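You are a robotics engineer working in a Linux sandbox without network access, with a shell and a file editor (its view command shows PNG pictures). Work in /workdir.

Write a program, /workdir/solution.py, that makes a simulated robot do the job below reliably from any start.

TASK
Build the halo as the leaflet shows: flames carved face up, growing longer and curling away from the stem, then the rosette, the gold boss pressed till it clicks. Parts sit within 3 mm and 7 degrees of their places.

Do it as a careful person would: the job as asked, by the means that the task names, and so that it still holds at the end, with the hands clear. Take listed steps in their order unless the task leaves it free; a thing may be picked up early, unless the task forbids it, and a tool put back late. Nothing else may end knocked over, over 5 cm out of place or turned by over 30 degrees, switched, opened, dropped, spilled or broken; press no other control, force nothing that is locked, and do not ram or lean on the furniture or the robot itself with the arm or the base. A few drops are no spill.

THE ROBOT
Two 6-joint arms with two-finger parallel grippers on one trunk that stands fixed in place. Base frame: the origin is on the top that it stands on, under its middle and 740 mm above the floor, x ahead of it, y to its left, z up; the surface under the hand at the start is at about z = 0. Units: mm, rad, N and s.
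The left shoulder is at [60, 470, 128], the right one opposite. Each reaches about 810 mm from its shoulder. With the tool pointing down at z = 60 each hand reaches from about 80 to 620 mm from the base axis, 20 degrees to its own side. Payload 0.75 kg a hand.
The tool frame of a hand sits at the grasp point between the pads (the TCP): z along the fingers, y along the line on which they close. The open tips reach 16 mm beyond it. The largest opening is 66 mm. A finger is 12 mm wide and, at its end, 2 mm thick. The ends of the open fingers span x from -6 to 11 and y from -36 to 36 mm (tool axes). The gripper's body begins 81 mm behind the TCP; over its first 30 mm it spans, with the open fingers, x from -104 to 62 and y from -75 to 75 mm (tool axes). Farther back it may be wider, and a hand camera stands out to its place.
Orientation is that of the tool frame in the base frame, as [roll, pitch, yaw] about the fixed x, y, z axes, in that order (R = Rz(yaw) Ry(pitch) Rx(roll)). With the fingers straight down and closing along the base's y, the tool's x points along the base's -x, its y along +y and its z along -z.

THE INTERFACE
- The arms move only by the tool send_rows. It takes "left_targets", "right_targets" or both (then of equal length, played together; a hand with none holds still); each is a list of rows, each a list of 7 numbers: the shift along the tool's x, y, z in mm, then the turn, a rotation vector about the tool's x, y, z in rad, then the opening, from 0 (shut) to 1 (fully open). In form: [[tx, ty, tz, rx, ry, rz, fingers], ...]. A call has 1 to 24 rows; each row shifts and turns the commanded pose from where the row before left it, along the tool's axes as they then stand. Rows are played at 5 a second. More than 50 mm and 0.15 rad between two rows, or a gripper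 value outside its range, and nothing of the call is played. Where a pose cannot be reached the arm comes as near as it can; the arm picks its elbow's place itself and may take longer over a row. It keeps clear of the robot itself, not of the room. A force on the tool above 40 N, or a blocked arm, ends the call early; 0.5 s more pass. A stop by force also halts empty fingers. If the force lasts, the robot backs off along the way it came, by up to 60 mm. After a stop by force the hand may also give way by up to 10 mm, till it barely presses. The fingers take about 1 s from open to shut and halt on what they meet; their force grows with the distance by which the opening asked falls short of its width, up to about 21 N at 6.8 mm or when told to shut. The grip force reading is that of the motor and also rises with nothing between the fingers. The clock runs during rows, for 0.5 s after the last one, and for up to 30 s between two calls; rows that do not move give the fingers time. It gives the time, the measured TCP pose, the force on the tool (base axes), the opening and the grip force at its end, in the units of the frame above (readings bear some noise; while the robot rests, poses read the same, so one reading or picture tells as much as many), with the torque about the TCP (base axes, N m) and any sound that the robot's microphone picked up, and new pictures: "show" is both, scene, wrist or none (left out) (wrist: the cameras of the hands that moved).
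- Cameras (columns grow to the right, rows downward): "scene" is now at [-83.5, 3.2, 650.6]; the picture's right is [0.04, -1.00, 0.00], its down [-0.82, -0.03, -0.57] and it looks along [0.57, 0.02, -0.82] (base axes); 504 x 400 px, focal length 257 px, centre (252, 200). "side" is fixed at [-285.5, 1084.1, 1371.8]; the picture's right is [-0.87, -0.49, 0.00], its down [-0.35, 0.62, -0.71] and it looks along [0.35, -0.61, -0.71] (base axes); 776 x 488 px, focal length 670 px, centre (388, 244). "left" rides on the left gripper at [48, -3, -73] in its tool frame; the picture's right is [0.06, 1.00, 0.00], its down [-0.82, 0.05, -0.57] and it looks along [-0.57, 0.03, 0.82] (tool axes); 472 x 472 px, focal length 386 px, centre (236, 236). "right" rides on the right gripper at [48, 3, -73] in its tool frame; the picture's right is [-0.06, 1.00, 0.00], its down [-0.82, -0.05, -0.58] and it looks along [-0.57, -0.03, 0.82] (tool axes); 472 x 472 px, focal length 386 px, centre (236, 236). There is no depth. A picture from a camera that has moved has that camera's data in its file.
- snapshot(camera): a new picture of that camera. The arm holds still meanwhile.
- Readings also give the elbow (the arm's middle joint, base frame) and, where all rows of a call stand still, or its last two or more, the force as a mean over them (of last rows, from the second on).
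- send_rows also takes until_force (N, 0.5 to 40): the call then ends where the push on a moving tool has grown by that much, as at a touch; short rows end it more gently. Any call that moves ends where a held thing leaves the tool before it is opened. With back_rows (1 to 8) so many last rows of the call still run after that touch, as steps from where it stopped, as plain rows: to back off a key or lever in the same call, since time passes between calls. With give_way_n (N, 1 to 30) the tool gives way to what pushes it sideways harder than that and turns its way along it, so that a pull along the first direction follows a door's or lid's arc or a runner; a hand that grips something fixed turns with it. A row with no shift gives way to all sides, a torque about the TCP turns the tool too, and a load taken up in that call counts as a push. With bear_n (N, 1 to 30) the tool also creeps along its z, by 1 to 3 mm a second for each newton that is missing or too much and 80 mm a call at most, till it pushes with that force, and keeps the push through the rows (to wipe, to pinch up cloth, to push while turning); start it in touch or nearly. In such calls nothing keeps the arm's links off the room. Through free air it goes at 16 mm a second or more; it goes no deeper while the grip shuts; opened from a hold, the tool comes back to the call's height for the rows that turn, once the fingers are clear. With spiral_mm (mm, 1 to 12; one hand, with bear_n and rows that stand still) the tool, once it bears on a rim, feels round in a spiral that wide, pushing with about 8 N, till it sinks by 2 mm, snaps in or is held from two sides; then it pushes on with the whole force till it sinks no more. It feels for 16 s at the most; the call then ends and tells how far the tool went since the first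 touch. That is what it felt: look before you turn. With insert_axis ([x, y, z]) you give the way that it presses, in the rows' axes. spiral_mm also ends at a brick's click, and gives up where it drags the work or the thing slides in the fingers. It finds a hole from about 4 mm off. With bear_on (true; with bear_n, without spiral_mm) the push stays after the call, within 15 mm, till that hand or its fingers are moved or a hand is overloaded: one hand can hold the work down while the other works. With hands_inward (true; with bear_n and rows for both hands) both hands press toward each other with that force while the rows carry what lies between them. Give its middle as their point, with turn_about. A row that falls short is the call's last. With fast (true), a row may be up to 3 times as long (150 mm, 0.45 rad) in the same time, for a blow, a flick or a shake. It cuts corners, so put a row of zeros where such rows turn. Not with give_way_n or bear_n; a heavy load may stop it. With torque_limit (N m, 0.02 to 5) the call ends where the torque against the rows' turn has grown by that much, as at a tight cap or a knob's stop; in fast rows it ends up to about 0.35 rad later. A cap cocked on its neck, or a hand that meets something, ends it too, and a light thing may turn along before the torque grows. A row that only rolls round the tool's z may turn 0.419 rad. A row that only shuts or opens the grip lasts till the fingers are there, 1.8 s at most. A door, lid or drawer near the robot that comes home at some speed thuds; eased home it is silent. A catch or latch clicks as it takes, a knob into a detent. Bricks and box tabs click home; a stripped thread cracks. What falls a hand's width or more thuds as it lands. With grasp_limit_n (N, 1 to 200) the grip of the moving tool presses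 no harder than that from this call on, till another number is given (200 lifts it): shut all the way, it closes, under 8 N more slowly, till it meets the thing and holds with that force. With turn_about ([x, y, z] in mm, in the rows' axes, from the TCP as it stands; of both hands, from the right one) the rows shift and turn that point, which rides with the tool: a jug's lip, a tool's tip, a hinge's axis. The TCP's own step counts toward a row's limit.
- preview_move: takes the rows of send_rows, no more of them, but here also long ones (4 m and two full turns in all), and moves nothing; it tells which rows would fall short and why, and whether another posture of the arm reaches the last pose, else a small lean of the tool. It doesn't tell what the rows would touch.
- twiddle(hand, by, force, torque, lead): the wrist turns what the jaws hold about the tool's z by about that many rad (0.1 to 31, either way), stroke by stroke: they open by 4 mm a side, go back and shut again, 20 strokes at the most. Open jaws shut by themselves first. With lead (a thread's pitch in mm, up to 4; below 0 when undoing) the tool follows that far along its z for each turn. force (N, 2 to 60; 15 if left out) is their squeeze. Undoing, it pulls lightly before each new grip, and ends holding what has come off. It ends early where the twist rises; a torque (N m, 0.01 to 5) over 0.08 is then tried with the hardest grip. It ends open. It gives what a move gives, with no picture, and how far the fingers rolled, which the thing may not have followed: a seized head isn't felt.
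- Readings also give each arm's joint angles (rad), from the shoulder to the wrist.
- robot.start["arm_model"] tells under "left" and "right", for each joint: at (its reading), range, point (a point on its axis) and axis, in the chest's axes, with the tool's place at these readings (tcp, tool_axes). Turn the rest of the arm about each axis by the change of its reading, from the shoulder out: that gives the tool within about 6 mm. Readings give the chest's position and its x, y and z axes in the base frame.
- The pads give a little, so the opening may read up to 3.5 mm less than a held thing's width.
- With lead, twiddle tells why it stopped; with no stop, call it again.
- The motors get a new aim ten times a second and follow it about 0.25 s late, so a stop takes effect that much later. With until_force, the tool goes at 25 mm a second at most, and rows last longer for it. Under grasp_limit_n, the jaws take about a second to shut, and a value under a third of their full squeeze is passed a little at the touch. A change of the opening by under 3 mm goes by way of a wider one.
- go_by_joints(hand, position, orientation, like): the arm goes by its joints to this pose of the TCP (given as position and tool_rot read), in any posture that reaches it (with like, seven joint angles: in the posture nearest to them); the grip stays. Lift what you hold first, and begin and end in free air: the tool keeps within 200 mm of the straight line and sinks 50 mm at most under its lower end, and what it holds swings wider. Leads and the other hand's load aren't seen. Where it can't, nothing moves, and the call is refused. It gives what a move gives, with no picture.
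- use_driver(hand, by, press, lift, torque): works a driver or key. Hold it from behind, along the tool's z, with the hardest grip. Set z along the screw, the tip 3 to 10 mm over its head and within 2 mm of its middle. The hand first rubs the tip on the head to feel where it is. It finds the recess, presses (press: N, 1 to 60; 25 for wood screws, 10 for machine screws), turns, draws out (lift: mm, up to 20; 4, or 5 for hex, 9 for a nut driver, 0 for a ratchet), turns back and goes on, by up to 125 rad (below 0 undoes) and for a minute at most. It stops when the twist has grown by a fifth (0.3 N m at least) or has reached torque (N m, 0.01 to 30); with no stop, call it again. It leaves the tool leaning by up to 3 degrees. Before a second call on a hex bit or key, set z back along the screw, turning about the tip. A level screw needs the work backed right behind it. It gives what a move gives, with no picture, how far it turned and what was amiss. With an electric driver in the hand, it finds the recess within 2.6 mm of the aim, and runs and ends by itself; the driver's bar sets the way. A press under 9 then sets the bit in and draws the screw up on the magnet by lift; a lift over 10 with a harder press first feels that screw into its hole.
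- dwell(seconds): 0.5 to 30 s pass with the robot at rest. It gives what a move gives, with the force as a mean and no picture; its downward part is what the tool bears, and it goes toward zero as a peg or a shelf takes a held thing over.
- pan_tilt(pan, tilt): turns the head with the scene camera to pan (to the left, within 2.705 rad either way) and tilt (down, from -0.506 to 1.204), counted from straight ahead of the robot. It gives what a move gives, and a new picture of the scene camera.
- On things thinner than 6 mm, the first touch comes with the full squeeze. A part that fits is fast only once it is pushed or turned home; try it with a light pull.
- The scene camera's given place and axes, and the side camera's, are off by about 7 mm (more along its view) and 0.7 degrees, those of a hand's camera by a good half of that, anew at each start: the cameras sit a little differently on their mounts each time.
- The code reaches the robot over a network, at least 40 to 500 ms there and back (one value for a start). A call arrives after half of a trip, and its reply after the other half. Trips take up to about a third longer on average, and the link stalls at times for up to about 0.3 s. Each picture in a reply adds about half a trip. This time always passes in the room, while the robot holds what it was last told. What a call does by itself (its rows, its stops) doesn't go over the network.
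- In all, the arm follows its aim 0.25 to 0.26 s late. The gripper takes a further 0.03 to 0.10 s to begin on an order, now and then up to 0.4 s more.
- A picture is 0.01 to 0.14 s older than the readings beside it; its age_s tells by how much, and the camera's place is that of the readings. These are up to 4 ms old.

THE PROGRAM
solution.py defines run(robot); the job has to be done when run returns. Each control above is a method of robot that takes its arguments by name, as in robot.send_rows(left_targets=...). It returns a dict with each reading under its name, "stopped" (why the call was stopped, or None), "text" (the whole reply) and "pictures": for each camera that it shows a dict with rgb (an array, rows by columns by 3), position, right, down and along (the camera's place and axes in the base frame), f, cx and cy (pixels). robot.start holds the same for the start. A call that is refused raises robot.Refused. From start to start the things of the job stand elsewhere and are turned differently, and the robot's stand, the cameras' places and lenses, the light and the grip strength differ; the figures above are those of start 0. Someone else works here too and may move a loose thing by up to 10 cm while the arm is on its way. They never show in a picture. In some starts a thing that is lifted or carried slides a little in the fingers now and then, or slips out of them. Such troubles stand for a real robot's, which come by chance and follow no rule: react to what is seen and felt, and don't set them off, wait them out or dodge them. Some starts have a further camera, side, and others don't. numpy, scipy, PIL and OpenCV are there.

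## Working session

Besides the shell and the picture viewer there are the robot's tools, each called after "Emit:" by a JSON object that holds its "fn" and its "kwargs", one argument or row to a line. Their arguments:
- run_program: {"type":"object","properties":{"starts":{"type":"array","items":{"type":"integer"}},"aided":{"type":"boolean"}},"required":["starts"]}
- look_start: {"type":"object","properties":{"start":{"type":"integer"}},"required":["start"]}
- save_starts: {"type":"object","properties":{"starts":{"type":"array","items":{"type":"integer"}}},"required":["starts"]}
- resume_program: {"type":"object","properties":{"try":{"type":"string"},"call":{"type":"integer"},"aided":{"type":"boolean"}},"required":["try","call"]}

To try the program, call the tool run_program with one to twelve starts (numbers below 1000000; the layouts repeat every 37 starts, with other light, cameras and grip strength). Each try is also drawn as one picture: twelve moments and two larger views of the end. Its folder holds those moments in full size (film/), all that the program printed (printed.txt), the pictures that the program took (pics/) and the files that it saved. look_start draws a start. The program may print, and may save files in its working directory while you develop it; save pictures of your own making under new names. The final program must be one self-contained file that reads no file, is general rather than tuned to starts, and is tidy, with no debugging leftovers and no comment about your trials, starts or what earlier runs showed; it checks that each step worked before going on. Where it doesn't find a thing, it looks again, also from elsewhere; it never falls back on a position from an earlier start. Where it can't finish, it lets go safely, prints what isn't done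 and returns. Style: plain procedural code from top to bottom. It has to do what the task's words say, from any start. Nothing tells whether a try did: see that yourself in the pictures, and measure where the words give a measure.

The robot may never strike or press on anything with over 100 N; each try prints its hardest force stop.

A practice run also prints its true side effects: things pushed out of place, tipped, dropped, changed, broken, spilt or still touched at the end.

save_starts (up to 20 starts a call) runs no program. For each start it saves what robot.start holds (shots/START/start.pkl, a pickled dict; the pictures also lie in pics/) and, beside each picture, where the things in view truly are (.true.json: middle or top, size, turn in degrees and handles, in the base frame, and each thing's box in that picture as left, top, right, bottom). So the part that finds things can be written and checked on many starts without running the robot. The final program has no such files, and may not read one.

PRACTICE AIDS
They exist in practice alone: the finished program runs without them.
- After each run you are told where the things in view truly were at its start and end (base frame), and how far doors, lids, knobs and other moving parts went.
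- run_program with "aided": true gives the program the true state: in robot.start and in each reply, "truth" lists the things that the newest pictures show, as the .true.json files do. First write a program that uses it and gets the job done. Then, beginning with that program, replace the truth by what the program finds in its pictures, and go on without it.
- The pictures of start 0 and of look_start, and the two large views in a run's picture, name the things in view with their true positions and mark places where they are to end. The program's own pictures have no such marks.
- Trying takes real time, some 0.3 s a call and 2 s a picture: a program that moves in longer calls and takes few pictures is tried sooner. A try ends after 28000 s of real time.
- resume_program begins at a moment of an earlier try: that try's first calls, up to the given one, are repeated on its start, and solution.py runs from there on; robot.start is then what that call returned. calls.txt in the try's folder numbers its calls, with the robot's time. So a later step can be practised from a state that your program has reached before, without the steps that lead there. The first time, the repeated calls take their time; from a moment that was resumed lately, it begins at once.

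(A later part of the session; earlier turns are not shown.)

```bash
cd /workdir && grep -n "STOP [^?]" runs/043_start222/log.txt | cut -c1-300; for n in $(grep -n "STOP [^?]" runs/043_start222/log.txt | cut -d: -f1); do echo ------; sed -n "$((n-14)),$((n+10))p" runs/043_start222/log.txt | cut -c1-200; done
```

```text
714:228 l t786 [150.  403.   84.2] F [-4.0, 4.3, 1.1] op 56.8 P  STOP None 
718:229 l t787 [150.1 402.9  84.1] F [-3.3, 3.9, 0.3] op 56.8 P  STOP None 
722:230 l t788 [150.3 402.7  84.2] F [-4.4, 4.1, -0.1] op 56.8 P  STOP None 
726:231 l t790 [150.5 402.6  84.2] F [-3.0, 3.8, 0.0] op 56.8 P  STOP None 
728:232 l t790 [150.9 402.6  84.1] F [-2.8, 3.0, -0.9] op 56.8   STOP None 
749:239 l t812 [166.2 385.2  62.2] F [5.1, -5.7, -2.6] op 56.2 P  STOP None 
753:240 l t813 [164.4 387.8  61. ] F [3.4, -6.6, 0.6] op 56.2 P  STOP None 
757:241 l t814 [164.1 388.   60.7] F [4.6, -5.9, 0.4] op 56.2 P  STOP None 
761:242 l t815 [164.1 388.   60.7] F [4.0, -6.0, 0.7] op 56.2 P  STOP None 
763:243 l t816 [164.5 387.7  60.3] F [2.8, -4.8, 0.1] op 56.2   STOP None 
783:249 l t832 [149.9 400.7  87.3] F [0.4, 0.2, 4.7] op 0.0   STOP None 
785:250 l t833 [150.5 399.7  84.5] F [-0.3, -0.1, 4.7] op 0.0   STOP None 
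787:251 l t834 [150.4 399.8  84.3] F [0.0, 0.2, 5.8] op 0.0   STOP None 
807:257 l t850 [148.9 401.6  87.9] F [1.1, -0.2, 5.1] op 0.0   STOP None 
809:258 l t850 [150.  401.4  83.3] F [3.7, -2.5, 3.3] op 0.0   STOP None 
832:266 l t872 [153.9 398.2  79.2] F [6.4, -4.6, -2.5] op 0.1   STOP stopped in row 4 (left hand): the force on the tool passed its limit at 53 N (the readings are from after the stop) (hand on the robot's body); the commanded pose is now the measured one 
859:276 l t898 [172.6 378.   50.5] F [1.7, 0.9, 5.0] op 56.4 P  STOP None 
863:277 l t900 [173.1 378.7  41.6] F [-0.5, -2.0, 4.5] op 56.4   STOP None 
1653:547 l t1786 [201.7  52.8  17.2] F [0.7, -1.6, -0.4] op 0.2   STOP stopped in row 15 (left hand): the force on the tool passed its limit at 45 N (the readings are from after the stop); the commanded pose is now the measured one 
------
    miss [-0.8 1.3 -2.0 | 0.2 0.4 -0.4] dq [2.1 2.3 4.6 2.9 0.6 8.2] lead [  0.4  -2.5 -15.6  -3.3   1.5  -4.9] run [ 628    6 -491  -63  254   45]
225 head
   head sees halo [3.4 0.1 0.0 | 0.0 0.0 0.0]
226 l t779 [316.  451.3 212.4] F [-4.7, 1.5, -4.3] op 0.0    
227 l t783 [147.5 405.5  94.6] F [5.4, -4.5, 2.1] op 65.5 P   
    miss [-0.2 0.0 -1.5 | -0.2 -0.2 0.2] dq [ 2.  -1.8  5.7 -1.4 -7.9 -1.2] lead [-4.  -6.4 -2.2  0.5  0.8  4. ] run [-569 -208  594  -33  -90   79]
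   like right medium flame 0.95 0.85 201 [154.6 406.1   0.2]
   faces right medium flame 0.092
   like right short flame 0.81 0.39 84 [155.  403.   -1.1]
   like right long flame 0.84 0.35 95 [153.8 410.1  -3. ]
   like left long flame 0.78 0.27 75 [145.2 406.8  -4. ]
   found right medium flame [154.6 406.1 0.2 | 0.7 -0.8 -82.4] [160.1 391.1   7.3] ([162.0, 387.0, 8.0], -82.0, 'tilt', 0, [0.0, 16.0])
   head cal 7 [0.4 -0.1 0.5 | -0.0 -0.0 -0.0] 0.25 0.24 wall -570.0 735.0 [729, 729, 516, 516, 516, 516, 516, 516, 519, 519, 522, 734, 732, 732]
## 227 pick right medium flame left [24.3 3.4 20.6 | -7.8 34.3 2.4]
228 l t786 [150.  403.   84.2] F [-4.0, 4.3, 1.1] op 56.8 P  STOP None 
    miss [-7.7 8.7 44.2 | -9.3 -12.8 30.0] dq [ 197.2 -362.6   36.6 -104.2   84.2 -291.6] lead [0. 0. 0. 0. 0. 0.] run [-292  454   30  148  -95  -13]
   sight right medium flame 212 0.94 [0.3 0.4 -0.1 | 0.8 -0.3 0.0]
   faces right medium flame 0.093
229 l t787 [150.1 402.9  84.1] F [-3.3, 3.9, 0.3] op 56.8 P  STOP None 
    miss [-8.1 8.9 44.3 | -9.3 -12.7 29.7] dq [ 195.8 -362.8   37.6 -104.3   84.8 -287.5] lead [0. 0. 0. 0. 0. 0.] run [-195  364  -37  103  -84  291]
   sight right medium flame 214 0.97 [-0.1 -0.2 0.1 | 0.8 -0.4 0.0]
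   faces right medium flame 0.095
230 l t788 [150.3 402.7  84.2] F [-4.4, 4.1, -0.1] op 56.8 P  STOP None 
    miss [-7.6 8.6 44.2 | -9.3 -12.7 29.7] dq [ 196.2 -361.4   36.3 -103.9   83.8 -287.3] lead [0. 0. 0. 0. 0. 0.] run [-196  361  -36  102  -84  287]
   sight right medium flame 211 0.94 [0.1 -0.0 0.0 | 0.5 -0.7 0.0]
------
227 l t783 [147.5 405.5  94.6] F [5.4, -4.5, 2.1] op 65.5 P   
    miss [-0.2 0.0 -1.5 | -0.2 -0.2 0.2] dq [ 2.  -1.8  5.7 -1.4 -7.9 -1.2] lead [-4.  -6.4 -2.2  0.5  0.8  4. ] run [-569 -208  594  -33  -90   79]
   like right medium flame 0.95 0.85 201 [154.6 406.1   0.2]
   faces right medium flame 0.092
   like right short flame 0.81 0.39 84 [155.  403.   -1.1]
   like right long flame 0.84 0.35 95 [153.8 410.1  -3. ]
   like left long flame 0.78 0.27 75 [145.2 406.8  -4. ]
   found right medium flame [154.6 406.1 0.2 | 0.7 -0.8 -82.4] [160.1 391.1   7.3] ([162.0, 387.0, 8.0], -82.0, 'tilt', 0, [0.0, 16.0])
   head cal 7 [0.4 -0.1 0.5 | -0.0 -0.0 -0.0] 0.25 0.24 wall -570.0 735.0 [729, 729, 516, 516, 516, 516, 516, 516, 519, 519, 522, 734, 732, 732]
## 227 pick right medium flame left [24.3 3.4 20.6 | -7.8 34.3 2.4]
228 l t786 [150.  403.   84.2] F [-4.0, 4.3, 1.1] op 56.8 P  STOP None 
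    miss [-7.7 8.7 44.2 | -9.3 -12.8 30.0] dq [ 197.2 -362.6   36.6 -104.2   84.2 -291.6] lead [0. 0. 0. 0. 0. 0.] run [-292  454   30  148  -95  -13]
   sight right medium flame 212 0.94 [0.3 0.4 -0.1 | 0.8 -0.3 0.0]
   faces right medium flame 0.093
229 l t787 [150.1 402.9  84.1] F [-3.3, 3.9, 0.3] op 56.8 P  STOP None 
    miss [-8.1 8.9 44.3 | -9.3 -12.7 29.7] dq [ 195.8 -362.8   37.6 -104.3   84.8 -287.5] lead [0. 0. 0. 0. 0. 0.] run [-195  364  -37  103  -84  291]
   sight right medium flame 214 0.97 [-0.1 -0.2 0.1 | 0.8 -0.4 0.0]
   faces right medium flame 0.095
230 l t788 [150.3 402.7  84.2] F [-4.4, 4.1, -0.1] op 56.8 P  STOP None 
    miss [-7.6 8.6 44.2 | -9.3 -12.7 29.7] dq [ 196.2 -361.4   36.3 -103.9   83.8 -287.3] lead [0. 0. 0. 0. 0. 0.] run [-196  361  -36  102  -84  287]
   sight right medium flame 211 0.94 [0.1 -0.0 0.0 | 0.5 -0.7 0.0]
   faces right medium flame 0.094
231 l t790 [150.5 402.6  84.2] F [-3.0, 3.8, 0.0] op 56.8 P  STOP None 
    miss [-7.5 8.6 44.3 | -9.4 -12.7 29.7] dq [ 196.4 -362.    36.2 -103.7   83.8 -286.9] lead [0. 0. 0. 0. 0. 0.] run [-196  361  -35  102  -83  286]
232 l t790 [150.9 402.6  84.1] F [-2.8, 3.0, -0.9] op 56.8   STOP None 
------
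   like right short flame 0.81 0.39 84 [155.  403.   -1.1]
   like right long flame 0.84 0.35 95 [153.8 410.1  -3. ]
   like left long flame 0.78 0.27 75 [145.2 406.8  -4. ]
   found right medium flame [154.6 406.1 0.2 | 0.7 -0.8 -82.4] [160.1 391.1   7.3] ([162.0, 387.0, 8.0], -82.0, 'tilt', 0, [0.0, 16.0])
   head cal 7 [0.4 -0.1 0.5 | -0.0 -0.0 -0.0] 0.25 0.24 wall -570.0 735.0 [729, 729, 516, 516, 516, 516, 516, 516, 519, 519, 522, 734, 732, 732]
## 227 pick right medium flame left [24.3 3.4 20.6 | -7.8 34.3 2.4]
228 l t786 [150.  403.   84.2] F [-4.0, 4.3, 1.1] op 56.8 P  STOP None 
    miss [-7.7 8.7 44.2 | -9.3 -12.8 30.0] dq [ 197.2 -362.6   36.6 -104.2   84.2 -291.6] lead [0. 0. 0. 0. 0. 0.] run [-292  454   30  148  -95  -13]
   sight right medium flame 212 0.94 [0.3 0.4 -0.1 | 0.8 -0.3 0.0]
   faces right medium flame 0.093
229 l t787 [150.1 402.9  84.1] F [-3.3, 3.9, 0.3] op 56.8 P  STOP None 
    miss [-8.1 8.9 44.3 | -9.3 -12.7 29.7] dq [ 195.8 -362.8   37.6 -104.3   84.8 -287.5] lead [0. 0. 0. 0. 0. 0.] run [-195  364  -37  103  -84  291]
   sight right medium flame 214 0.97 [-0.1 -0.2 0.1 | 0.8 -0.4 0.0]
   faces right medium flame 0.095
230 l t788 [150.3 402.7  84.2] F [-4.4, 4.1, -0.1] op 56.8 P  STOP None 
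    miss [-7.6 8.6 44.2 | -9.3 -12.7 29.7] dq [ 196.2 -361.4   36.3 -103.9   83.8 -287.3] lead [0. 0. 0. 0. 0. 0.] run [-196  361  -36  102  -84  287]
   sight right medium flame 211 0.94 [0.1 -0.0 0.0 | 0.5 -0.7 0.0]
   faces right medium flame 0.094
231 l t790 [150.5 402.6  84.2] F [-3.0, 3.8, 0.0] op 56.8 P  STOP None 
    miss [-7.5 8.6 44.3 | -9.4 -12.7 29.7] dq [ 196.4 -362.    36.2 -103.7   83.8 -286.9] lead [0. 0. 0. 0. 0. 0.] run [-196  361  -35  102  -83  286]
232 l t790 [150.9 402.6  84.1] F [-2.8, 3.0, -0.9] op 56.8   STOP None 
    miss [-6.8 9.1 74.6 | -9.4 -12.7 29.7] dq [ 201.3 -461.4    4.5 -108.4  213.1 -261.6] lead [0. 0. 0. 0. 0. 0.] run [-196  461  -21  108 -212  266]
233 l t792 [153.7 400.5 130.3] F [0.7, 1.6, -6.5] op 56.8    
    miss [2.9 -2.1 1.2 | -0.3 -0.2 -0.3] dq [  1.8   6.2 -10.3   0.6  -2.9   6.3] lead [ -1.8 -16.2  -0.7  -0.3   5.9  -2.6] run [   0  -72 -112    0  184    8]
234 l t795 [318.7 448.4 215.1] F [-5.3, 0.5, -3.5] op 56.8    
------
   head cal 7 [0.4 -0.1 0.5 | -0.0 -0.0 -0.0] 0.25 0.24 wall -570.0 735.0 [729, 729, 516, 516, 516, 516, 516, 516, 519, 519, 522, 734, 732, 732]
## 227 pick right medium flame left [24.3 3.4 20.6 | -7.8 34.3 2.4]
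228 l t786 [150.  403.   84.2] F [-4.0, 4.3, 1.1] op 56.8 P  STOP None 
    miss [-7.7 8.7 44.2 | -9.3 -12.8 30.0] dq [ 197.2 -362.6   36.6 -104.2   84.2 -291.6] lead [0. 0. 0. 0. 0. 0.] run [-292  454   30  148  -95  -13]
   sight right medium flame 212 0.94 [0.3 0.4 -0.1 | 0.8 -0.3 0.0]
   faces right medium flame 0.093
229 l t787 [150.1 402.9  84.1] F [-3.3, 3.9, 0.3] op 56.8 P  STOP None 
    miss [-8.1 8.9 44.3 | -9.3 -12.7 29.7] dq [ 195.8 -362.8   37.6 -104.3   84.8 -287.5] lead [0. 0. 0. 0. 0. 0.] run [-195  364  -37  103  -84  291]
   sight right medium flame 214 0.97 [-0.1 -0.2 0.1 | 0.8 -0.4 0.0]
   faces right medium flame 0.095
230 l t788 [150.3 402.7  84.2] F [-4.4, 4.1, -0.1] op 56.8 P  STOP None 
    miss [-7.6 8.6 44.2 | -9.3 -12.7 29.7] dq [ 196.2 -361.4   36.3 -103.9   83.8 -287.3] lead [0. 0. 0. 0. 0. 0.] run [-196  361  -36  102  -84  287]
   sight right medium flame 211 0.94 [0.1 -0.0 0.0 | 0.5 -0.7 0.0]
   faces right medium flame 0.094
231 l t790 [150.5 402.6  84.2] F [-3.0, 3.8, 0.0] op 56.8 P  STOP None 
    miss [-7.5 8.6 44.3 | -9.4 -12.7 29.7] dq [ 196.4 -362.    36.2 -103.7   83.8 -286.9] lead [0. 0. 0. 0. 0. 0.] run [-196  361  -35  102  -83  286]
232 l t790 [150.9 402.6  84.1] F [-2.8, 3.0, -0.9] op 56.8   STOP None 
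    miss [-6.8 9.1 74.6 | -9.4 -12.7 29.7] dq [ 201.3 -461.4    4.5 -108.4  213.1 -261.6] lead [0. 0. 0. 0. 0. 0.] run [-196  461  -21  108 -212  266]
233 l t792 [153.7 400.5 130.3] F [0.7, 1.6, -6.5] op 56.8    
    miss [2.9 -2.1 1.2 | -0.3 -0.2 -0.3] dq [  1.8   6.2 -10.3   0.6  -2.9   6.3] lead [ -1.8 -16.2  -0.7  -0.3   5.9  -2.6] run [   0  -72 -112    0  184    8]
234 l t795 [318.7 448.4 215.1] F [-5.3, 0.5, -3.5] op 56.8    
    miss [2.2 -1.6 1.1 | -0.3 -0.4 -0.1] dq [-1.1  2.5 -5.9 -5.3 -3.9 -0.2] lead [ 3.6 -3.8 -5.1  5.  -3.8 -3.2] run [ 654  179 -472  -72  -59 -190]
235 head
   head sees halo [3.4 0.1 0.0 | 0.0 0.0 -0.0]
236 l t798 [319.6 449.3 215.4] F [0.1, 0.2, 2.4] op 56.8    
------
228 l t786 [150.  403.   84.2] F [-4.0, 4.3, 1.1] op 56.8 P  STOP None 
    miss [-7.7 8.7 44.2 | -9.3 -12.8 30.0] dq [ 197.2 -362.6   36.6 -104.2   84.2 -291.6] lead [0. 0. 0. 0. 0. 0.] run [-292  454   30  148  -95  -13]
   sight right medium flame 212 0.94 [0.3 0.4 -0.1 | 0.8 -0.3 0.0]
   faces right medium flame 0.093
229 l t787 [150.1 402.9  84.1] F [-3.3, 3.9, 0.3] op 56.8 P  STOP None 
    miss [-8.1 8.9 44.3 | -9.3 -12.7 29.7] dq [ 195.8 -362.8   37.6 -104.3   84.8 -287.5] lead [0. 0. 0. 0. 0. 0.] run [-195  364  -37  103  -84  291]
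   sight right medium flame 214 0.97 [-0.1 -0.2 0.1 | 0.8 -0.4 0.0]
   faces right medium flame 0.095
230 l t788 [150.3 402.7  84.2] F [-4.4, 4.1, -0.1] op 56.8 P  STOP None 
    miss [-7.6 8.6 44.2 | -9.3 -12.7 29.7] dq [ 196.2 -361.4   36.3 -103.9   83.8 -287.3] lead [0. 0. 0. 0. 0. 0.] run [-196  361  -36  102  -84  287]
   sight right medium flame 211 0.94 [0.1 -0.0 0.0 | 0.5 -0.7 0.0]
   faces right medium flame 0.094
231 l t790 [150.5 402.6  84.2] F [-3.0, 3.8, 0.0] op 56.8 P  STOP None 
    miss [-7.5 8.6 44.3 | -9.4 -12.7 29.7] dq [ 196.4 -362.    36.2 -103.7   83.8 -286.9] lead [0. 0. 0. 0. 0. 0.] run [-196  361  -35  102  -83  286]
232 l t790 [150.9 402.6  84.1] F [-2.8, 3.0, -0.9] op 56.8   STOP None 
    miss [-6.8 9.1 74.6 | -9.4 -12.7 29.7] dq [ 201.3 -461.4    4.5 -108.4  213.1 -261.6] lead [0. 0. 0. 0. 0. 0.] run [-196  461  -21  108 -212  266]
233 l t792 [153.7 400.5 130.3] F [0.7, 1.6, -6.5] op 56.8    
    miss [2.9 -2.1 1.2 | -0.3 -0.2 -0.3] dq [  1.8   6.2 -10.3   0.6  -2.9   6.3] lead [ -1.8 -16.2  -0.7  -0.3   5.9  -2.6] run [   0  -72 -112    0  184    8]
234 l t795 [318.7 448.4 215.1] F [-5.3, 0.5, -3.5] op 56.8    
    miss [2.2 -1.6 1.1 | -0.3 -0.4 -0.1] dq [-1.1  2.5 -5.9 -5.3 -3.9 -0.2] lead [ 3.6 -3.8 -5.1  5.  -3.8 -3.2] run [ 654  179 -472  -72  -59 -190]
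235 head
   head sees halo [3.4 0.1 0.0 | 0.0 0.0 -0.0]
236 l t798 [319.6 449.3 215.4] F [0.1, 0.2, 2.4] op 56.8    
237 l t801 [147.5 405.5  94.2] F [5.4, -3.6, 1.6] op 65.6 P   
    miss [-0.2 -0.0 -1.8 | -0.1 -0.1 -0.0] dq [-1.3 -0.2  5.9 -0.1 -8.4 -0.5] lead [-0.7 -8.  -2.4 -0.8  1.2  3.3] run [-572 -208  605  -31  -83   89]
------
   head sees halo [3.4 0.1 0.0 | 0.0 0.0 -0.0]
236 l t798 [319.6 449.3 215.4] F [0.1, 0.2, 2.4] op 56.8    
237 l t801 [147.5 405.5  94.2] F [5.4, -3.6, 1.6] op 65.6 P   
    miss [-0.2 -0.0 -1.8 | -0.1 -0.1 -0.0] dq [-1.3 -0.2  5.9 -0.1 -8.4 -0.5] lead [-0.7 -8.  -2.4 -0.8  1.2  3.3] run [-572 -208  605  -31  -83   89]
   like right medium flame 0.95 0.86 204 [154.5 406.    0.2]
   faces right medium flame 0.092
   like right short flame 0.81 0.35 76 [154.9 403.7  -1.2]
   like right long flame 0.84 0.33 88 [153.7 410.   -3.3]
   like left long flame 0.77 0.26 71 [145.2 407.   -3.8]
   found right medium flame [154.5 406.0 0.2 | 0.5 -0.5 -82.4] [160.1 391.    7.3] ([162.0, 387.0, 8.0], -82.0, 'tilt', 0, [0.0, 16.0])
   head cal 7 [0.3 -0.1 0.2 | -0.0 -0.0 -0.0] 0.27 0.27 wall -570.0 732.0 [729, 729, 516, 516, 516, 516, 516, 516, 519, 519, 519, 731, 732, 732]
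## 237 pick right medium flame left [18.6 3.4 24.5 | -52.4 -11.9 -169.3]
   route 6 [171.9 172.  172.  172.    3.8   3.9   3.    3. ] 1 2.2
238 l t809 [330.5 264.6  65.5] F [-1.4, 1.0, 0.5] op 56.2    
239 l t812 [166.2 385.2  62.2] F [5.1, -5.7, -2.6] op 56.2 P  STOP None 
    miss [9.1 -8.2 22.9 | -1.9 -1.2 0.9] dq [ 19.1 -60.2 -58.6  -2.8  78.6  17.9] lead [0. 0. 0. 0. 0. 0.] run [-298   65  449    1  -96  -16]
   sight right medium flame 143 0.88 [-0.2 -1.1 0.4 | -0.2 -0.8 0.2]
   faces right medium flame 0.109
240 l t813 [164.4 387.8  61. ] F [3.4, -6.6, 0.6] op 56.2 P  STOP None 
    miss [8.5 -5.8 21.2 | -1.5 -1.0 0.7] dq [ 20.8 -56.8 -51.    1.3  74.3  18.9] lead [0. 0. 0. 0. 0. 0.] run [-19  57  60   0 -76 -20]
   sight right medium flame 135 0.87 [1.5 1.5 -0.1 | -0.1 -0.9 0.3]
   faces right medium flame 0.105
241 l t814 [164.1 388.   60.7] F [4.6, -5.9, 0.4] op 56.2 P  STOP None 
    miss [6.6 -4.3 21.5 | -1.5 -1.1 0.4] dq [ 14.8 -65.6 -42.8   1.6  74.8  17.5] lead [0. 0. 0. 0. 0. 0.] run [-14  65  44   0 -75 -18]
   sight right medium flame 141 0.86 [0.1 0.1 0.0 | -0.1 -1.0 -0.0]
------
   like right medium flame 0.95 0.86 204 [154.5 406.    0.2]
   faces right medium flame 0.092
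   like right short flame 0.81 0.35 76 [154.9 403.7  -1.2]
   like right long flame 0.84 0.33 88 [153.7 410.   -3.3]
   like left long flame 0.77 0.26 71 [145.2 407.   -3.8]
   found right medium flame [154.5 406.0 0.2 | 0.5 -0.5 -82.4] [160.1 391.    7.3] ([162.0, 387.0, 8.0], -82.0, 'tilt', 0, [0.0, 16.0])
   head cal 7 [0.3 -0.1 0.2 | -0.0 -0.0 -0.0] 0.27 0.27 wall -570.0 732.0 [729, 729, 516, 516, 516, 516, 516, 516, 519, 519, 519, 731, 732, 732]
< truncated lines 185-342 >
...t medium flame
## 248 stroke left [160.1 391.   14. ] [ 28.3 -28.3   0. ]
249 l t832 [149.9 400.7  87.3] F [0.4, 0.2, 4.7] op 0.0   STOP None 
    miss [-10.2 9.8 48.3 | 1.3 3.8 0.2] dq [  36.7 -106.3 -101.4  -17.2  273.9   45.2] lead [0. 0. 0. 0. 0. 0.] run [ -42  110  118   17 -324  -47]
250 l t833 [150.5 399.7  84.5] F [-0.3, -0.1, 4.7] op 0.0   STOP None 
    miss [-9.6 8.7 67.5 | 1.5 3.7 0.3] dq [  30.8 -167.2 -139.1  -17.2  373.    38.8] lead [0. 0. 0. 0. 0. 0.] run [ -36  177  142   18 -386  -46]
251 l t834 [150.4 399.8  84.3] F [0.0, 0.2, 5.8] op 0.0   STOP None 
    miss [-37.9 37.1 67.3 | 1.5 3.7 0.3] dq [  47.4 -309.7  -12.9  -13.5  389.    53.4] lead [0. 0. 0. 0. 0. 0.] run [ -46  309   -4   12 -389  -52]
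252 l t837 [188.6 363.1  52.7] F [0.0, 0.8, -1.3] op 0.0    
    miss [0.2 0.4 -1.3 | -0.1 0.0 0.1] dq [ 3.5  2.3  3.2 -0.8 -6.3  2.7] lead [ -4.1  -1.2 -14.2   0.9  -1.7  -5.3] run [ -46  207  -51   10 -222  -48]
253 l t840 [314.4 451.7 212.6] F [-6.8, -0.5, -5.4] op 0.0    
    miss [-2.1 1.7 -1.4 | -0.1 0.1 -0.3] dq [ 7.4 -5.8  9.9 -1.9 -2.  12.5] lead [ -4.9   5.1 -20.9   0.4   5.   -9.6] run [ 633   47 -576  -30  391    6]
254 head
   head sees halo [3.4 0.1 0.0 | 0.0 0.0 -0.0]
255 l t842 [315.5 451.5 212. ] F [-7.0, 0.8, -5.1] op 0.0    
256 l t846 [147.5 404.7  94.4] F [3.3, -2.4, 2.3] op 66.0 P   
    miss [-0.4 -0.7 -1.6 | 0.0 -0.2 -0.0] dq [-7.7  0.7  4.8  0.5 -8.3 -8.2] lead [ 5.7 -8.9 -1.3 -2.   1.1 11. ] run [-576 -204  590  -31  -88   82]
------
254 head
   head sees halo [3.4 0.1 0.0 | 0.0 0.0 -0.0]
255 l t842 [315.5 451.5 212. ] F [-7.0, 0.8, -5.1] op 0.0    
256 l t846 [147.5 404.7  94.4] F [3.3, -2.4, 2.3] op 66.0 P   
    miss [-0.4 -0.7 -1.6 | 0.0 -0.2 -0.0] dq [-7.7  0.7  4.8  0.5 -8.3 -8.2] lead [ 5.7 -8.9 -1.3 -2.   1.1 11. ] run [-576 -204  590  -31  -88   82]
   like right medium flame 0.95 0.88 210 [154.7 406.    0.2]
   faces right medium flame 0.093
   like right short flame 0.81 0.41 89 [155.  402.8  -1. ]
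   like right long flame 0.84 0.38 99 [153.9 410.1  -2.9]
   like left long flame 0.77 0.26 73 [145.1 406.8  -3.6]
   found right medium flame [154.7 406.0 0.2 | 0.9 -0.6 -82.4] [160.2 391.    7.2] ([162.0, 387.0, 8.0], -82.0, 'tilt', 0, [0.0, 16.0])
   head cal 7 [0.3 0.3 -0.0 | 0.0 -0.0 0.0] 0.25 0.24 wall -570.0 735.0 [729, 729, 516, 516, 516, 516, 516, 516, 519, 519, 522, 734, 732, 732]
## 256 nudge right medium flame
## 256 stroke left [160.3 391.   14. ] [ 28.3 -28.3   0. ]
257 l t850 [148.9 401.6  87.9] F [1.1, -0.2, 5.1] op 0.0   STOP None 
    miss [-11.5 10.6 48.9 | -10.4 10.7 2.6] dq [ 291.7 -212.5  -67.9 -186.8  215.2  389.2] lead [0. 0. 0. 0. 0. 0.] run [-358  225   80  217 -250 -463]
258 l t850 [150.  401.4  83.3] F [3.7, -2.5, 3.3] op 0.0   STOP None 
    miss [-10.4 10.4 66.3 | -9.6 10.1 2.6] dq [ 274.6 -270.7  -95.1 -185.3  301.9  393.2] lead [0. 0. 0. 0. 0. 0.] run [-291  286  101  197 -321 -415]
259 l t856 [189.5 361.3  16.1] F [-3.3, 4.7, 2.2] op 0.0    
260 l t857 [189.6 361.1  16.2] F [-3.4, 5.4, 1.5] op 0.0    
    miss [0.9 -1.6 -0.8 | -0.6 -0.2 0.1] dq [  2.9  -0.   -0.   -1.9 -10.2   0.8] lead [-4.9 -0.2 -9.6  3.4  2.2 -4.8] run [-236  395  -34  199 -303 -363]
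261 l t859 [187.4 361.7  53.2] F [-0.7, -0.7, -7.2] op 0.0    
    miss [-1.2 -1.1 -0.8 | -0.4 -0.1 -0.7] dq [-8.3 -5.7  6.2 -0.5 -8.8  1.9] lead [  7.5  -9.2 -17.2  -0.6  11.8   0.6] run [  -1 -105  -55  -13  166   38]
262 l t862 [316.1 449.5 213.3] F [-5.5, -0.2, -5.3] op 0.0    
    miss [-0.4 -0.5 -0.7 | 0.1 0.2 -0.4] dq [-4.   0.9  1.5  2.2  0.5  2.2] lead [  6.5  -1.8 -12.5  -3.7   2.5   1.8] run [ 905   45 -539 -231  310  337]
------
255 l t842 [315.5 451.5 212. ] F [-7.0, 0.8, -5.1] op 0.0    
256 l t846 [147.5 404.7  94.4] F [3.3, -2.4, 2.3] op 66.0 P   
    miss [-0.4 -0.7 -1.6 | 0.0 -0.2 -0.0] dq [-7.7  0.7  4.8  0.5 -8.3 -8.2] lead [ 5.7 -8.9 -1.3 -2.   1.1 11. ] run [-576 -204  590  -31  -88   82]
   like right medium flame 0.95 0.88 210 [154.7 406.    0.2]
   faces right medium flame 0.093
   like right short flame 0.81 0.41 89 [155.  402.8  -1. ]
   like right long flame 0.84 0.38 99 [153.9 410.1  -2.9]
   like left long flame 0.77 0.26 73 [145.1 406.8  -3.6]
   found right medium flame [154.7 406.0 0.2 | 0.9 -0.6 -82.4] [160.2 391.    7.2] ([162.0, 387.0, 8.0], -82.0, 'tilt', 0, [0.0, 16.0])
   head cal 7 [0.3 0.3 -0.0 | 0.0 -0.0 0.0] 0.25 0.24 wall -570.0 735.0 [729, 729, 516, 516, 516, 516, 516, 516, 519, 519, 522, 734, 732, 732]
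## 256 nudge right medium flame
## 256 stroke left [160.3 391.   14. ] [ 28.3 -28.3   0. ]
257 l t850 [148.9 401.6  87.9] F [1.1, -0.2, 5.1] op 0.0   STOP None 
    miss [-11.5 10.6 48.9 | -10.4 10.7 2.6] dq [ 291.7 -212.5  -67.9 -186.8  215.2  389.2] lead [0. 0. 0. 0. 0. 0.] run [-358  225   80  217 -250 -463]
258 l t850 [150.  401.4  83.3] F [3.7, -2.5, 3.3] op 0.0   STOP None 
    miss [-10.4 10.4 66.3 | -9.6 10.1 2.6] dq [ 274.6 -270.7  -95.1 -185.3  301.9  393.2] lead [0. 0. 0. 0. 0. 0.] run [-291  286  101  197 -321 -415]
259 l t856 [189.5 361.3  16.1] F [-3.3, 4.7, 2.2] op 0.0    
260 l t857 [189.6 361.1  16.2] F [-3.4, 5.4, 1.5] op 0.0    
    miss [0.9 -1.6 -0.8 | -0.6 -0.2 0.1] dq [  2.9  -0.   -0.   -1.9 -10.2   0.8] lead [-4.9 -0.2 -9.6  3.4  2.2 -4.8] run [-236  395  -34  199 -303 -363]
261 l t859 [187.4 361.7  53.2] F [-0.7, -0.7, -7.2] op 0.0    
    miss [-1.2 -1.1 -0.8 | -0.4 -0.1 -0.7] dq [-8.3 -5.7  6.2 -0.5 -8.8  1.9] lead [  7.5  -9.2 -17.2  -0.6  11.8   0.6] run [  -1 -105  -55  -13  166   38]
262 l t862 [316.1 449.5 213.3] F [-5.5, -0.2, -5.3] op 0.0    
    miss [-0.4 -0.5 -0.7 | 0.1 0.2 -0.4] dq [-4.   0.9  1.5  2.2  0.5  2.2] lead [  6.5  -1.8 -12.5  -3.7   2.5   1.8] run [ 905   45 -539 -231  310  337]
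263 head
   head sees halo [3.4 0.1 0.0 | 0.0 0.0 -0.0]
------
263 head
   head sees halo [3.4 0.1 0.0 | 0.0 0.0 -0.0]
264 l t864 [316.4 450.8 213.8] F [-1.8, -0.1, -1.7] op 0.0    
265 l t868 [146.9 405.2  94.4] F [3.9, -2.7, 2.8] op 66.0 P   
    miss [-1.2 -0.6 -1.6 | 0.0 -0.1 -0.2] dq [-10.3  -1.1   6.1  -0.3  -6.2  -7.2] lead [ 8.3 -7.  -2.6 -0.6 -1.  10. ] run [-569 -207  599  -32  -92   80]
   like right medium flame 0.95 0.87 205 [154.5 406.    0.1]
   faces right medium flame 0.093
   like right short flame 0.81 0.36 79 [154.8 403.8  -1.4]
   like right long flame 0.84 0.34 91 [153.6 410.2  -2.3]
   like left long flame 0.77 0.27 72 [144.9 406.8  -3.2]
   found right medium flame [154.5 406.0 0.1 | 0.8 -0.6 -82.4] [160.  391.    7.1] ([162.0, 387.0, 8.0], -82.0, 'tilt', 0, [0.0, 16.0])
   head cal 7 [0.4 0.2 0.1 | 0.0 -0.0 -0.0] 0.24 0.24 wall -570.0 735.0 [729, 729, 516, 516, 516, 516, 516, 516, 519, 519, 522, 734, 732, 732]
## 265 nudge right medium flame
## 265 stroke left [160.1 391.   14. ] [ 28.3 -28.3   0. ]
266 l t872 [153.9 398.2  79.2] F [6.4, -4.6, -2.5] op 0.1   STOP stopped in row 4 (left hand): the force on the tool passed its limit at 53 N (the readings are from after the stop) (hand on the robot'
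    miss [-6.2 7.2 40.2 | -2.4 -1.2 0.8] dq [  31.  -176.4  -30.2  -12.1  163.3   30. ] lead [0. 0. 0. 0. 0. 0.] run [ -58  299   40   24 -215  -64]
267 l t877 [157.8 392.4  17.5] F [-1.6, 1.7, 7.0] op 0.0    
    miss [-2.2 1.4 0.5 | -0.1 -0.1 -0.0] dq [ -3.  -12.3   9.2  -0.1   0.8  -2.4] lead [ 1.  12.7 -5.7  1.2 -8.8 -1.6] run [ -30  246   62   12 -265  -33]
268 l t878 [158.4 392.2  17.4] F [-7.1, 4.8, 10.6] op 0.0    
    miss [-1.7 1.2 2.4 | -0.1 -0.2 -0.2] dq [ -3.2 -18.2   5.8   1.    8.9  -0.1] lead [  4.5  18.6 -16.8  -0.  -16.9   4.1] run [  1  19  -6   0 -10   2]
269 l t880 [158.8 392.1  17. ] F [-8.3, 5.0, 22.7] op 0.0    
    miss [-1.3 1.1 4.0 | -0.1 -0.2 -0.2] dq [ -2.6 -22.4   2.3   1.2  16.5   0.5] lead [  5.1  22.8 -13.3  -0.3 -24.5   3.9] run [  3  25  -3   0 -18   0]
270 l t883 [185.7 367.1  17.4] F [-8.2, 10.3, 14.2] op 0.0    
    miss [-2.7 4.4 4.4 | 0.4 0.2 -0.0] dq [  3.6 -21.5   8.    4.2  20.6   1.9] lead [ -4.3  20.6 -19.   -4.9 -18.1  -4.9] run [  -7  140 -138   -5    3   -7]
271 l t885 [187.8 362.6  55.1] F [0.4, -0.4, -6.2] op 0.0    
------
    miss [-1.2 0.6 1.0 | -0.0 0.1 -0.3] dq [ 2.5 -2.5 -1.  -0.9  5.9  7.1] lead [  0.    2.4 -10.    0.4  -3.9  -3.1] run [ 652    5 -470  -60  248   38]
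273 head
   head sees halo [3.4 0.1 0.0 | 0.0 0.0 0.0]
274 l t890 [316.1 450.5 214.6] F [-3.4, -0.6, 0.4] op 0.0    
275 l t894 [164.9 388.3  95.2] F [5.6, -4.2, 0.5] op 65.5 P   
    miss [-0.3 0.2 -1.0 | 0.0 -0.1 0.2] dq [-0.8 -0.1  3.7  0.4 -4.4 -4.5] lead [ -1.2 -10.8  -0.2  -1.3  -2.4   7.2] run [-598 -111  534  -32 -124   78]
   like right medium flame 0.96 0.88 206 [169.3 390.7   0.2]
   faces right medium flame 0.095
   like right short flame 0.81 0.45 101 [170.  389.7  -2.5]
   like right long flame 0.84 0.36 95 [168.3 394.4  -4.5]
   like right medium flame face down 0.78 0.41 86 [162.6 387.3  -1.1]
   found right medium flame [169.3 390.7 0.2 | 1.2 -0.3 -82.0] [175.  375.7   7.1] ([177.0, 371.0, 8.0], -82.0, 'tilt', 0, [0.0, 16.0])
   head cal 7 [0.6 -0.0 -1.8 | -0.0 -0.1 -0.0] 0.43 0.36 wall -570.0 735.0 [729, 729, 516, 516, 516, 516, 516, 516, 519, 519, 522, 734, 732, 732]
## 275 pick right medium flame left [19.1 1.2 18.5 | 0.0 11.5 0.0]
276 l t898 [172.6 378.   50.5] F [1.7, 0.9, 5.0] op 56.4 P  STOP None 
    miss [-0.7 -0.7 16.7 | -0.0 -0.3 0.2] dq [ -7.9 -49.7 -31.9  -3.7  78.9  -2. ] lead [0. 0. 0. 0. 0. 0.] run [-184   75  172  117 -359  -16]
   sight right medium flame 191 0.91 [0.3 0.5 -1.6 | 0.4 -0.0 0.2]
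   faces right medium flame 0.092
277 l t900 [173.1 378.7  41.6] F [-0.5, -2.0, 4.5] op 56.4   STOP None 
    miss [0.3 0.4 39.7 | -0.4 -0.4 0.1] dq [   1.5 -141.   -64.2  -14.2  194.5   27.5] lead [0. 0. 0. 0. 0. 0.] run [   8  160   83   16 -240  -22]
278 l t902 [172.4 379.   85.1] F [1.3, -0.2, -6.6] op 56.4    
    miss [-0.7 0.3 -1.5 | 0.1 0.2 -0.5] dq [-2.9  2.3  4.5  0.5 -3.9  5.6] lead [  2.9 -11.6 -15.5  -0.8   6.9  -2.3] run [   0 -102 -101   -7  202   24]
279 l t906 [315.7 449.1 211.6] F [-6.4, 0.0, -5.6] op 56.4    
    miss [-0.8 -0.9 -2.4 | -0.0 0.3 -0.2] dq [-2.9  1.1  7.2 -0.9 -3.4  0.9] lead [  5.4  -2.3 -18.2   0.1   5.1  -4.9] run [ 780  181 -600 -112  252 -615]
280 head
------
275 l t894 [164.9 388.3  95.2] F [5.6, -4.2, 0.5] op 65.5 P   
    miss [-0.3 0.2 -1.0 | 0.0 -0.1 0.2] dq [-0.8 -0.1  3.7  0.4 -4.4 -4.5] lead [ -1.2 -10.8  -0.2  -1.3  -2.4   7.2] run [-598 -111  534  -32 -124   78]
   like right medium flame 0.96 0.88 206 [169.3 390.7   0.2]
   faces right medium flame 0.095
   like right short flame 0.81 0.45 101 [170.  389.7  -2.5]
   like right long flame 0.84 0.36 95 [168.3 394.4  -4.5]
   like right medium flame face down 0.78 0.41 86 [162.6 387.3  -1.1]
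   found right medium flame [169.3 390.7 0.2 | 1.2 -0.3 -82.0] [175.  375.7   7.1] ([177.0, 371.0, 8.0], -82.0, 'tilt', 0, [0.0, 16.0])
   head cal 7 [0.6 -0.0 -1.8 | -0.0 -0.1 -0.0] 0.43 0.36 wall -570.0 735.0 [729, 729, 516, 516, 516, 516, 516, 516, 519, 519, 522, 734, 732, 732]
## 275 pick right medium flame left [19.1 1.2 18.5 | 0.0 11.5 0.0]
276 l t898 [172.6 378.   50.5] F [1.7, 0.9, 5.0] op 56.4 P  STOP None 
    miss [-0.7 -0.7 16.7 | -0.0 -0.3 0.2] dq [ -7.9 -49.7 -31.9  -3.7  78.9  -2. ] lead [0. 0. 0. 0. 0. 0.] run [-184   75  172  117 -359  -16]
   sight right medium flame 191 0.91 [0.3 0.5 -1.6 | 0.4 -0.0 0.2]
   faces right medium flame 0.092
277 l t900 [173.1 378.7  41.6] F [-0.5, -2.0, 4.5] op 56.4   STOP None 
    miss [0.3 0.4 39.7 | -0.4 -0.4 0.1] dq [   1.5 -141.   -64.2  -14.2  194.5   27.5] lead [0. 0. 0. 0. 0. 0.] run [   8  160   83   16 -240  -22]
278 l t902 [172.4 379.   85.1] F [1.3, -0.2, -6.6] op 56.4    
    miss [-0.7 0.3 -1.5 | 0.1 0.2 -0.5] dq [-2.9  2.3  4.5  0.5 -3.9  5.6] lead [  2.9 -11.6 -15.5  -0.8   6.9  -2.3] run [   0 -102 -101   -7  202   24]
279 l t906 [315.7 449.1 211.6] F [-6.4, 0.0, -5.6] op 56.4    
    miss [-0.8 -0.9 -2.4 | -0.0 0.3 -0.2] dq [-2.9  1.1  7.2 -0.9 -3.4  0.9] lead [  5.4  -2.3 -18.2   0.1   5.1  -4.9] run [ 780  181 -600 -112  252 -615]
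280 head
   head sees halo [3.4 0.1 0.0 | 0.0 0.0 0.0]
281 l t908 [315.9 449.2 212. ] F [-3.5, 0.1, -4.5] op 56.4    
282 l t912 [164.  388.6  94.6] F [5.8, -2.6, 2.4] op 65.5 P   
    miss [-0.2 -0.8 -1.5 | -0.1 -0.2 0.1] dq [-4.1  1.2  3.9 -0.9 -8.1 -5.5] lead [  2.1 -11.1  -0.4   0.1   1.2   8.2] run [-589 -117  531  -32 -117   88]
------
542 l t1772 [200.8  57.9  16.8] F [-2.1, 3.1, 29.3] op 0.3    
    miss [1.3 -3.7 15.2 | -1.3 -0.5 0.1] dq [ -0.  -29.1 -10.1   0.3  15.3  -2. ] lead [  1.4  23.2  13.6  -1.7 -23.3   5.3] run [  0  35  26   0 -60   0]
## 542 pressed left medium flame [1.2 -3.3 1.1 | -1.3 -0.5 0.1]
543 l t1774 [199.4  62.5  39.7] F [-0.5, -1.0, -6.4] op 0.3    
    miss [-0.0 0.9 -0.8 | 0.1 0.1 -0.2] dq [ 1.3 -0.4  3.7 -1.6 -1.9  5.3] lead [  0.  -29.6 -14.7   0.2   4.9  -1.6] run [  0 -33 -36   0  93   1]
544 l t1776 [199.8  83.3  44.4] F [3.2, -11.4, -2.0] op 57.3 P   
    miss [-0.9 0.1 -0.8 | -0.2 -0.1 -0.3] dq [-2.3 -2.8  7.3  0.6 -8.9  2.8] lead [  3.4 -25.5  -3.8  -1.8   2.3   0.3] run [ 18 -68  87   0 -20  11]
   halo 141 0.85 [0.1 -3.3 -0.1 | -0.1 -0.1 0.1] [198.7 0.1 -0.5 | -0.1 -0.1 16.4]
## 544 seated left medium flame 139 0.99 [-0.6 0.2 1.6 | 0.2 0.4 0.2]
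545 l t1780 [198.5  58.1  45.9] F [0.8, -2.0, 4.2] op 0.2 P   
    miss [-1.6 0.5 0.4 | -0.2 -0.0 0.2] dq [-2.8 -5.6  7.3 -1.1 -4.8 -5.3] lead [ 0.8 -0.2 -3.8 -0.3 -3.2  1.3] run [-19  99  25   0 -47 -23]
   halo 186 0.94 [-0.1 0.0 -0.0 | -0.0 -0.1 -0.2] [198.6 0.1 -0.6 | -0.0 -0.1 16.2]
546 l t1782 [199.7  58.2  23.2] F [-0.6, 0.5, 3.1] op 0.2    
    miss [-0.8 -0.3 -0.2 | -0.1 0.0 0.1] dq [-1.3 -0.9  2.3 -1.7 -3.3 -2.1] lead [ 2.7 -5.1 -0.1  0.3 -4.7  5.5] run [  2  38  20   0 -57   8]
547 l t1786 [201.7  52.8  17.2] F [0.7, -1.6, -0.4] op 0.2   STOP stopped in row 15 (left hand): the force on the tool passed its limit at 45 N (the readings are from after the stop); the commanded po
    miss [1.2 -5.7 21.7 | -2.3 -1.0 -0.1] dq [ -3.7 -46.5  -5.5   5.    9.   -4.2] lead [0. 0. 0. 0. 0. 0.] run [  0  48  27   1 -73   1]
## 547 pressed left medium flame [0.9 -5.1 1.6 | -2.3 -1.0 -0.1]
548 l t1788 [201.5  57.7  45.7] F [-0.7, 0.5, -5.1] op 0.2    
    miss [1.0 -0.9 5.3 | -0.7 -0.2 -0.1] dq [  1.7 -12.   -0.3  -0.3  -0.    3.7] lead [  0.3 -16.8 -10.7   0.1   3.   -0.3] run [  3 -24 -46  -3 115   3]
549 l t1790 [201.   83.4  49.9] F [4.4, -12.1, -1.9] op 56.9 P   
    miss [1.1 -0.1 5.8 | -0.8 -0.2 -0.0] dq [  3.6 -15.9   2.8  -2.3  -0.9   5.1] lead [ -2.1 -12.3   0.7   1.7  -7.1  -2. ] run [ 16 -69 113   0 -37  14]
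   halo 139 0.89 [-0.7 -3.3 0.0 | -0.1 -0.2 0.1] [198.9 -3.2 -0.6 | -0.1 -0.2 16.2]
## 549 seated left medium flame 136 0.98 [-0.4 0.3 1.7 | 0.3 0.2 0.3]
550 l t1795 [316.5 450.8 214. ] F [2.7, -0.1, -5.0] op 56.9    
    miss [0.0 0.8 -0.0 | -0.8 0.1 -0.1] dq [ 15.4   0.8  -0.5 -14.9   1.   16.8] lead [-12.9 -16.   -9.1  16.4   2.  -12.8] run [1139 -588   -4   19  486 2676]
```

```bash
cd /workdir && grep "^## " runs/043_start222/log.txt | grep -v seated | cut -c1-150
```

```text
## 22 drift [0.0 0.0 0.0 | 0.0 0.0 0.0]
## 35 site [200.0 0.0 0.0 | 0.0 0.0 15.0]
## 37 pick rosette right [1.3 3.2 18.5 | 0.0 0.0 67.5]
## 42 put rosette right [290.0 -190.0 0.0 | 0.0 0.0 50.6]
## 48 pick left tiny flame left [13.8 -1.2 18.5 | 0.0 0.0 0.0]
## 53 put left tiny flame left [287.0 197.4 0.0 | 0.0 0.0 -50.6]
## 59 pick disc right [1.8 3.0 36.0 | 0.0 0.0 60.0]
## 64 put disc right [200.0 0.0 0.0 | 0.0 0.0 15.0]
## 89 drift [0.0 0.0 0.0 | 0.0 0.0 0.0]
## 89 saved disc set
## 90 pick crown flame right [9.0 0.0 18.5 | 0.0 0.0 180.0]
## 95 put crown flame right [195.0 -254.4 0.0 | 0.0 0.0 101.7]
## 103 pick crown flame right [16.0 0.0 18.5 | 0.0 0.0 0.0]
## 108 insert crown flame right
## 124 straighten [-5.0 0.5 0.2 | 0.0 0.0 0.1]
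## 127 saved crown flame done
## 129 pick left long flame left [16.0 -1.2 18.5 | 0.0 0.0 0.0]
## 135 insert left long flame left
## 146 straighten [-2.1 1.6 -0.3 | 0.0 0.0 -0.7]
## 149 saved left long flame done
## 151 pick right long flame right [16.0 1.2 18.5 | 0.0 0.0 0.0]
## 157 insert right long flame right
## 167 insert right long flame right
## 177 insert right long flame right
## 188 straighten [-5.1 1.4 0.4 | 0.0 0.0 -0.8]
## 191 saved right long flame done
## 193 pick left medium flame left [16.0 -1.2 18.5 | 0.0 0.0 0.0]
## 198 insert left medium flame left
## 207 straighten [-3.3 -4.0 0.0 | 0.0 0.0 -1.3]
## 210 saved left medium flame done
## 212 pick right medium flame left [16.0 1.2 18.5 | 0.0 0.0 0.0]
## 218 nudge right medium flame
## 218 stroke left [157.7 399.6  14. ] [ 28.3 -28.3   0. ]
## 227 pick right medium flame left [24.3 3.4 20.6 | -7.8 34.3 2.4]
## 237 pick right medium flame left [18.6 3.4 24.5 | -52.4 -11.9 -169.3]
## 248 nudge right medium flame
## 248 stroke left [160.1 391.   14. ] [ 28.3 -28.3   0. ]
## 256 nudge right medium flame
## 256 stroke left [160.3 391.   14. ] [ 28.3 -28.3   0. ]
## 265 nudge right medium flame
## 265 stroke left [160.1 391.   14. ] [ 28.3 -28.3   0. ]
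## 275 pick right medium flame left [19.1 1.2 18.5 | 0.0 11.5 0.0]
## 282 pick right medium flame left [22.0 1.2 17.9 | 0.0 22.9 0.0]
## 286 put right medium flame left [354.1 352.3 0.0 | 0.0 0.0 -21.2]
## 292 pick right medium flame left [16.0 1.2 18.5 | 0.0 0.0 0.0]
## 297 insert right medium flame left
## 304 straighten [-2.6 -6.8 -0.1 | 0.0 0.0 -1.3]
## 307 saved right medium flame done
## 309 pick left short flame right [16.0 -1.2 18.5 | 0.0 0.0 0.0]
## 314 insert left short flame right
## 315 put left short flame right [331.8 -251.5 0.0 | 0.0 0.0 20.6]
## 324 pick left short flame right [16.0 -1.2 18.5 | 0.0 0.0 0.0]
## 328 insert left short flame right
## 343 straighten [-2.5 -0.2 1.8 | 0.0 0.0 -1.0]
## 346 saved left short flame done
## 348 pick right short flame left [16.0 1.2 18.5 | 0.0 0.0 0.0]
## 353 insert right short flame left
## 363 insert right short flame left
## 364 put right short flame left [414.3 244.2 0.0 | 0.0 0.0 99.9]
## 376 pick right short flame left [16.0 1.2 18.5 | 0.0 0.0 0.0]
## 381 insert right short flame left
## 395 pressed right short flame [1.6 -2.2 1.0 | -0.8 -0.2 0.1]
## 397 saved right short flame done
## 400 pick left tiny flame left [13.8 -1.2 18.5 | 0.0 0.0 0.0]
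## 405 insert left tiny flame left
## 425 straighten [-1.8 -1.6 -0.7 | 0.0 0.0 -1.9]
## 431 pressed left tiny flame [-0.1 -1.5 1.0 | -0.6 -0.1 -0.1]
## 433 saved left tiny flame done
## 436 pick right tiny flame right [13.8 1.2 18.5 | 0.0 0.0 0.0]
## 441 insert right tiny flame right
## 443 put right tiny flame right [347.4 -362.3 0.0 | 0.0 0.0 19.3]
## 455 pick right tiny flame right [13.8 1.2 18.5 | 0.0 0.0 0.0]
## 459 insert right tiny flame right
## 474 straighten [-2.1 -3.5 1.1 | 0.0 0.0 -2.3]
## 480 pressed right tiny flame [1.1 0.4 -0.4 | 0.7 -0.5 0.0]
## 482 saved right tiny flame done
## 485 pick rosette right [3.2 -1.3 18.5 | 0.0 0.0 -22.5]
## 490 insert rosette right
## 506 saved rosette done
## 508 pick boss left [3.0 -1.8 19.5 | 0.0 0.0 -30.0]
## 513 insert boss left
## 523 bear 3 False [198.2   4.2  32.1] [1.1, 0.1, 5.4]
## 524 bear 6 True [198.3   4.2  31. ] [0.8, -1.1, 10.4]
## 527 saved boss done
## 537 pressed left medium flame [-0.8 -1.3 1.2 | -0.8 -0.3 -0.1]
## 542 pressed left medium flame [1.2 -3.3 1.1 | -1.3 -0.5 0.1]
## 547 pressed left medium flame [0.9 -5.1 1.6 | -2.3 -1.0 -0.1]
## 555 pressed right medium flame [1.1 0.6 -0.4 | 0.7 -0.5 -0.0]
## 558 TRUE crown flame [-0.4 0.8 0.0 | 0.0 0.0 0.0] tilt 0 [0.0, 16.0]
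## 558 TRUE left long flame [0.2 0.8 0.0 | 0.0 0.0 0.0] tilt 0 [0.0, 16.0]
## 558 TRUE right long flame [-0.3 1.9 0.0 | 0.0 0.0 0.0] tilt 0 [0.0, 16.0]
## 558 TRUE left medium flame [0.1 1.0 0.0 | 0.0 0.0 0.0] tilt 0 [0.0, 16.0]
## 558 TRUE right medium flame [-0.5 0.8 0.0 | 0.0 0.0 0.0] tilt 0 [0.0, 16.0]
## 558 TRUE left short flame [0.4 -0.2 0.0 | 0.0 0.0 0.0] tilt 0 [0.0, 16.0]
## 558 TRUE right short flame [-1.3 0.5 0.0 | 0.0 0.0 0.0] tilt 0 [0.0, 16.0]
## 558 TRUE left tiny flame [0.1 -0.2 0.0 | 0.0 0.0 0.0] tilt 0 [0.0, 16.0]
## 558 TRUE right tiny flame [-0.6 -0.1 0.0 | 0.0 0.0 0.0] tilt 0 [0.0, 16.0]
## 558 TRUE rosette [0.2 0.8 0.0 | 0.0 0.0 1.0] tilt 0 [16.0, 29.0]
## 558 TRUE boss [0.2 0.8 0.0 | -0.0 -0.0 -22.0] tilt 0 [29.0, 46.0]
## 558 END real 1773 s cpu 188 s
```

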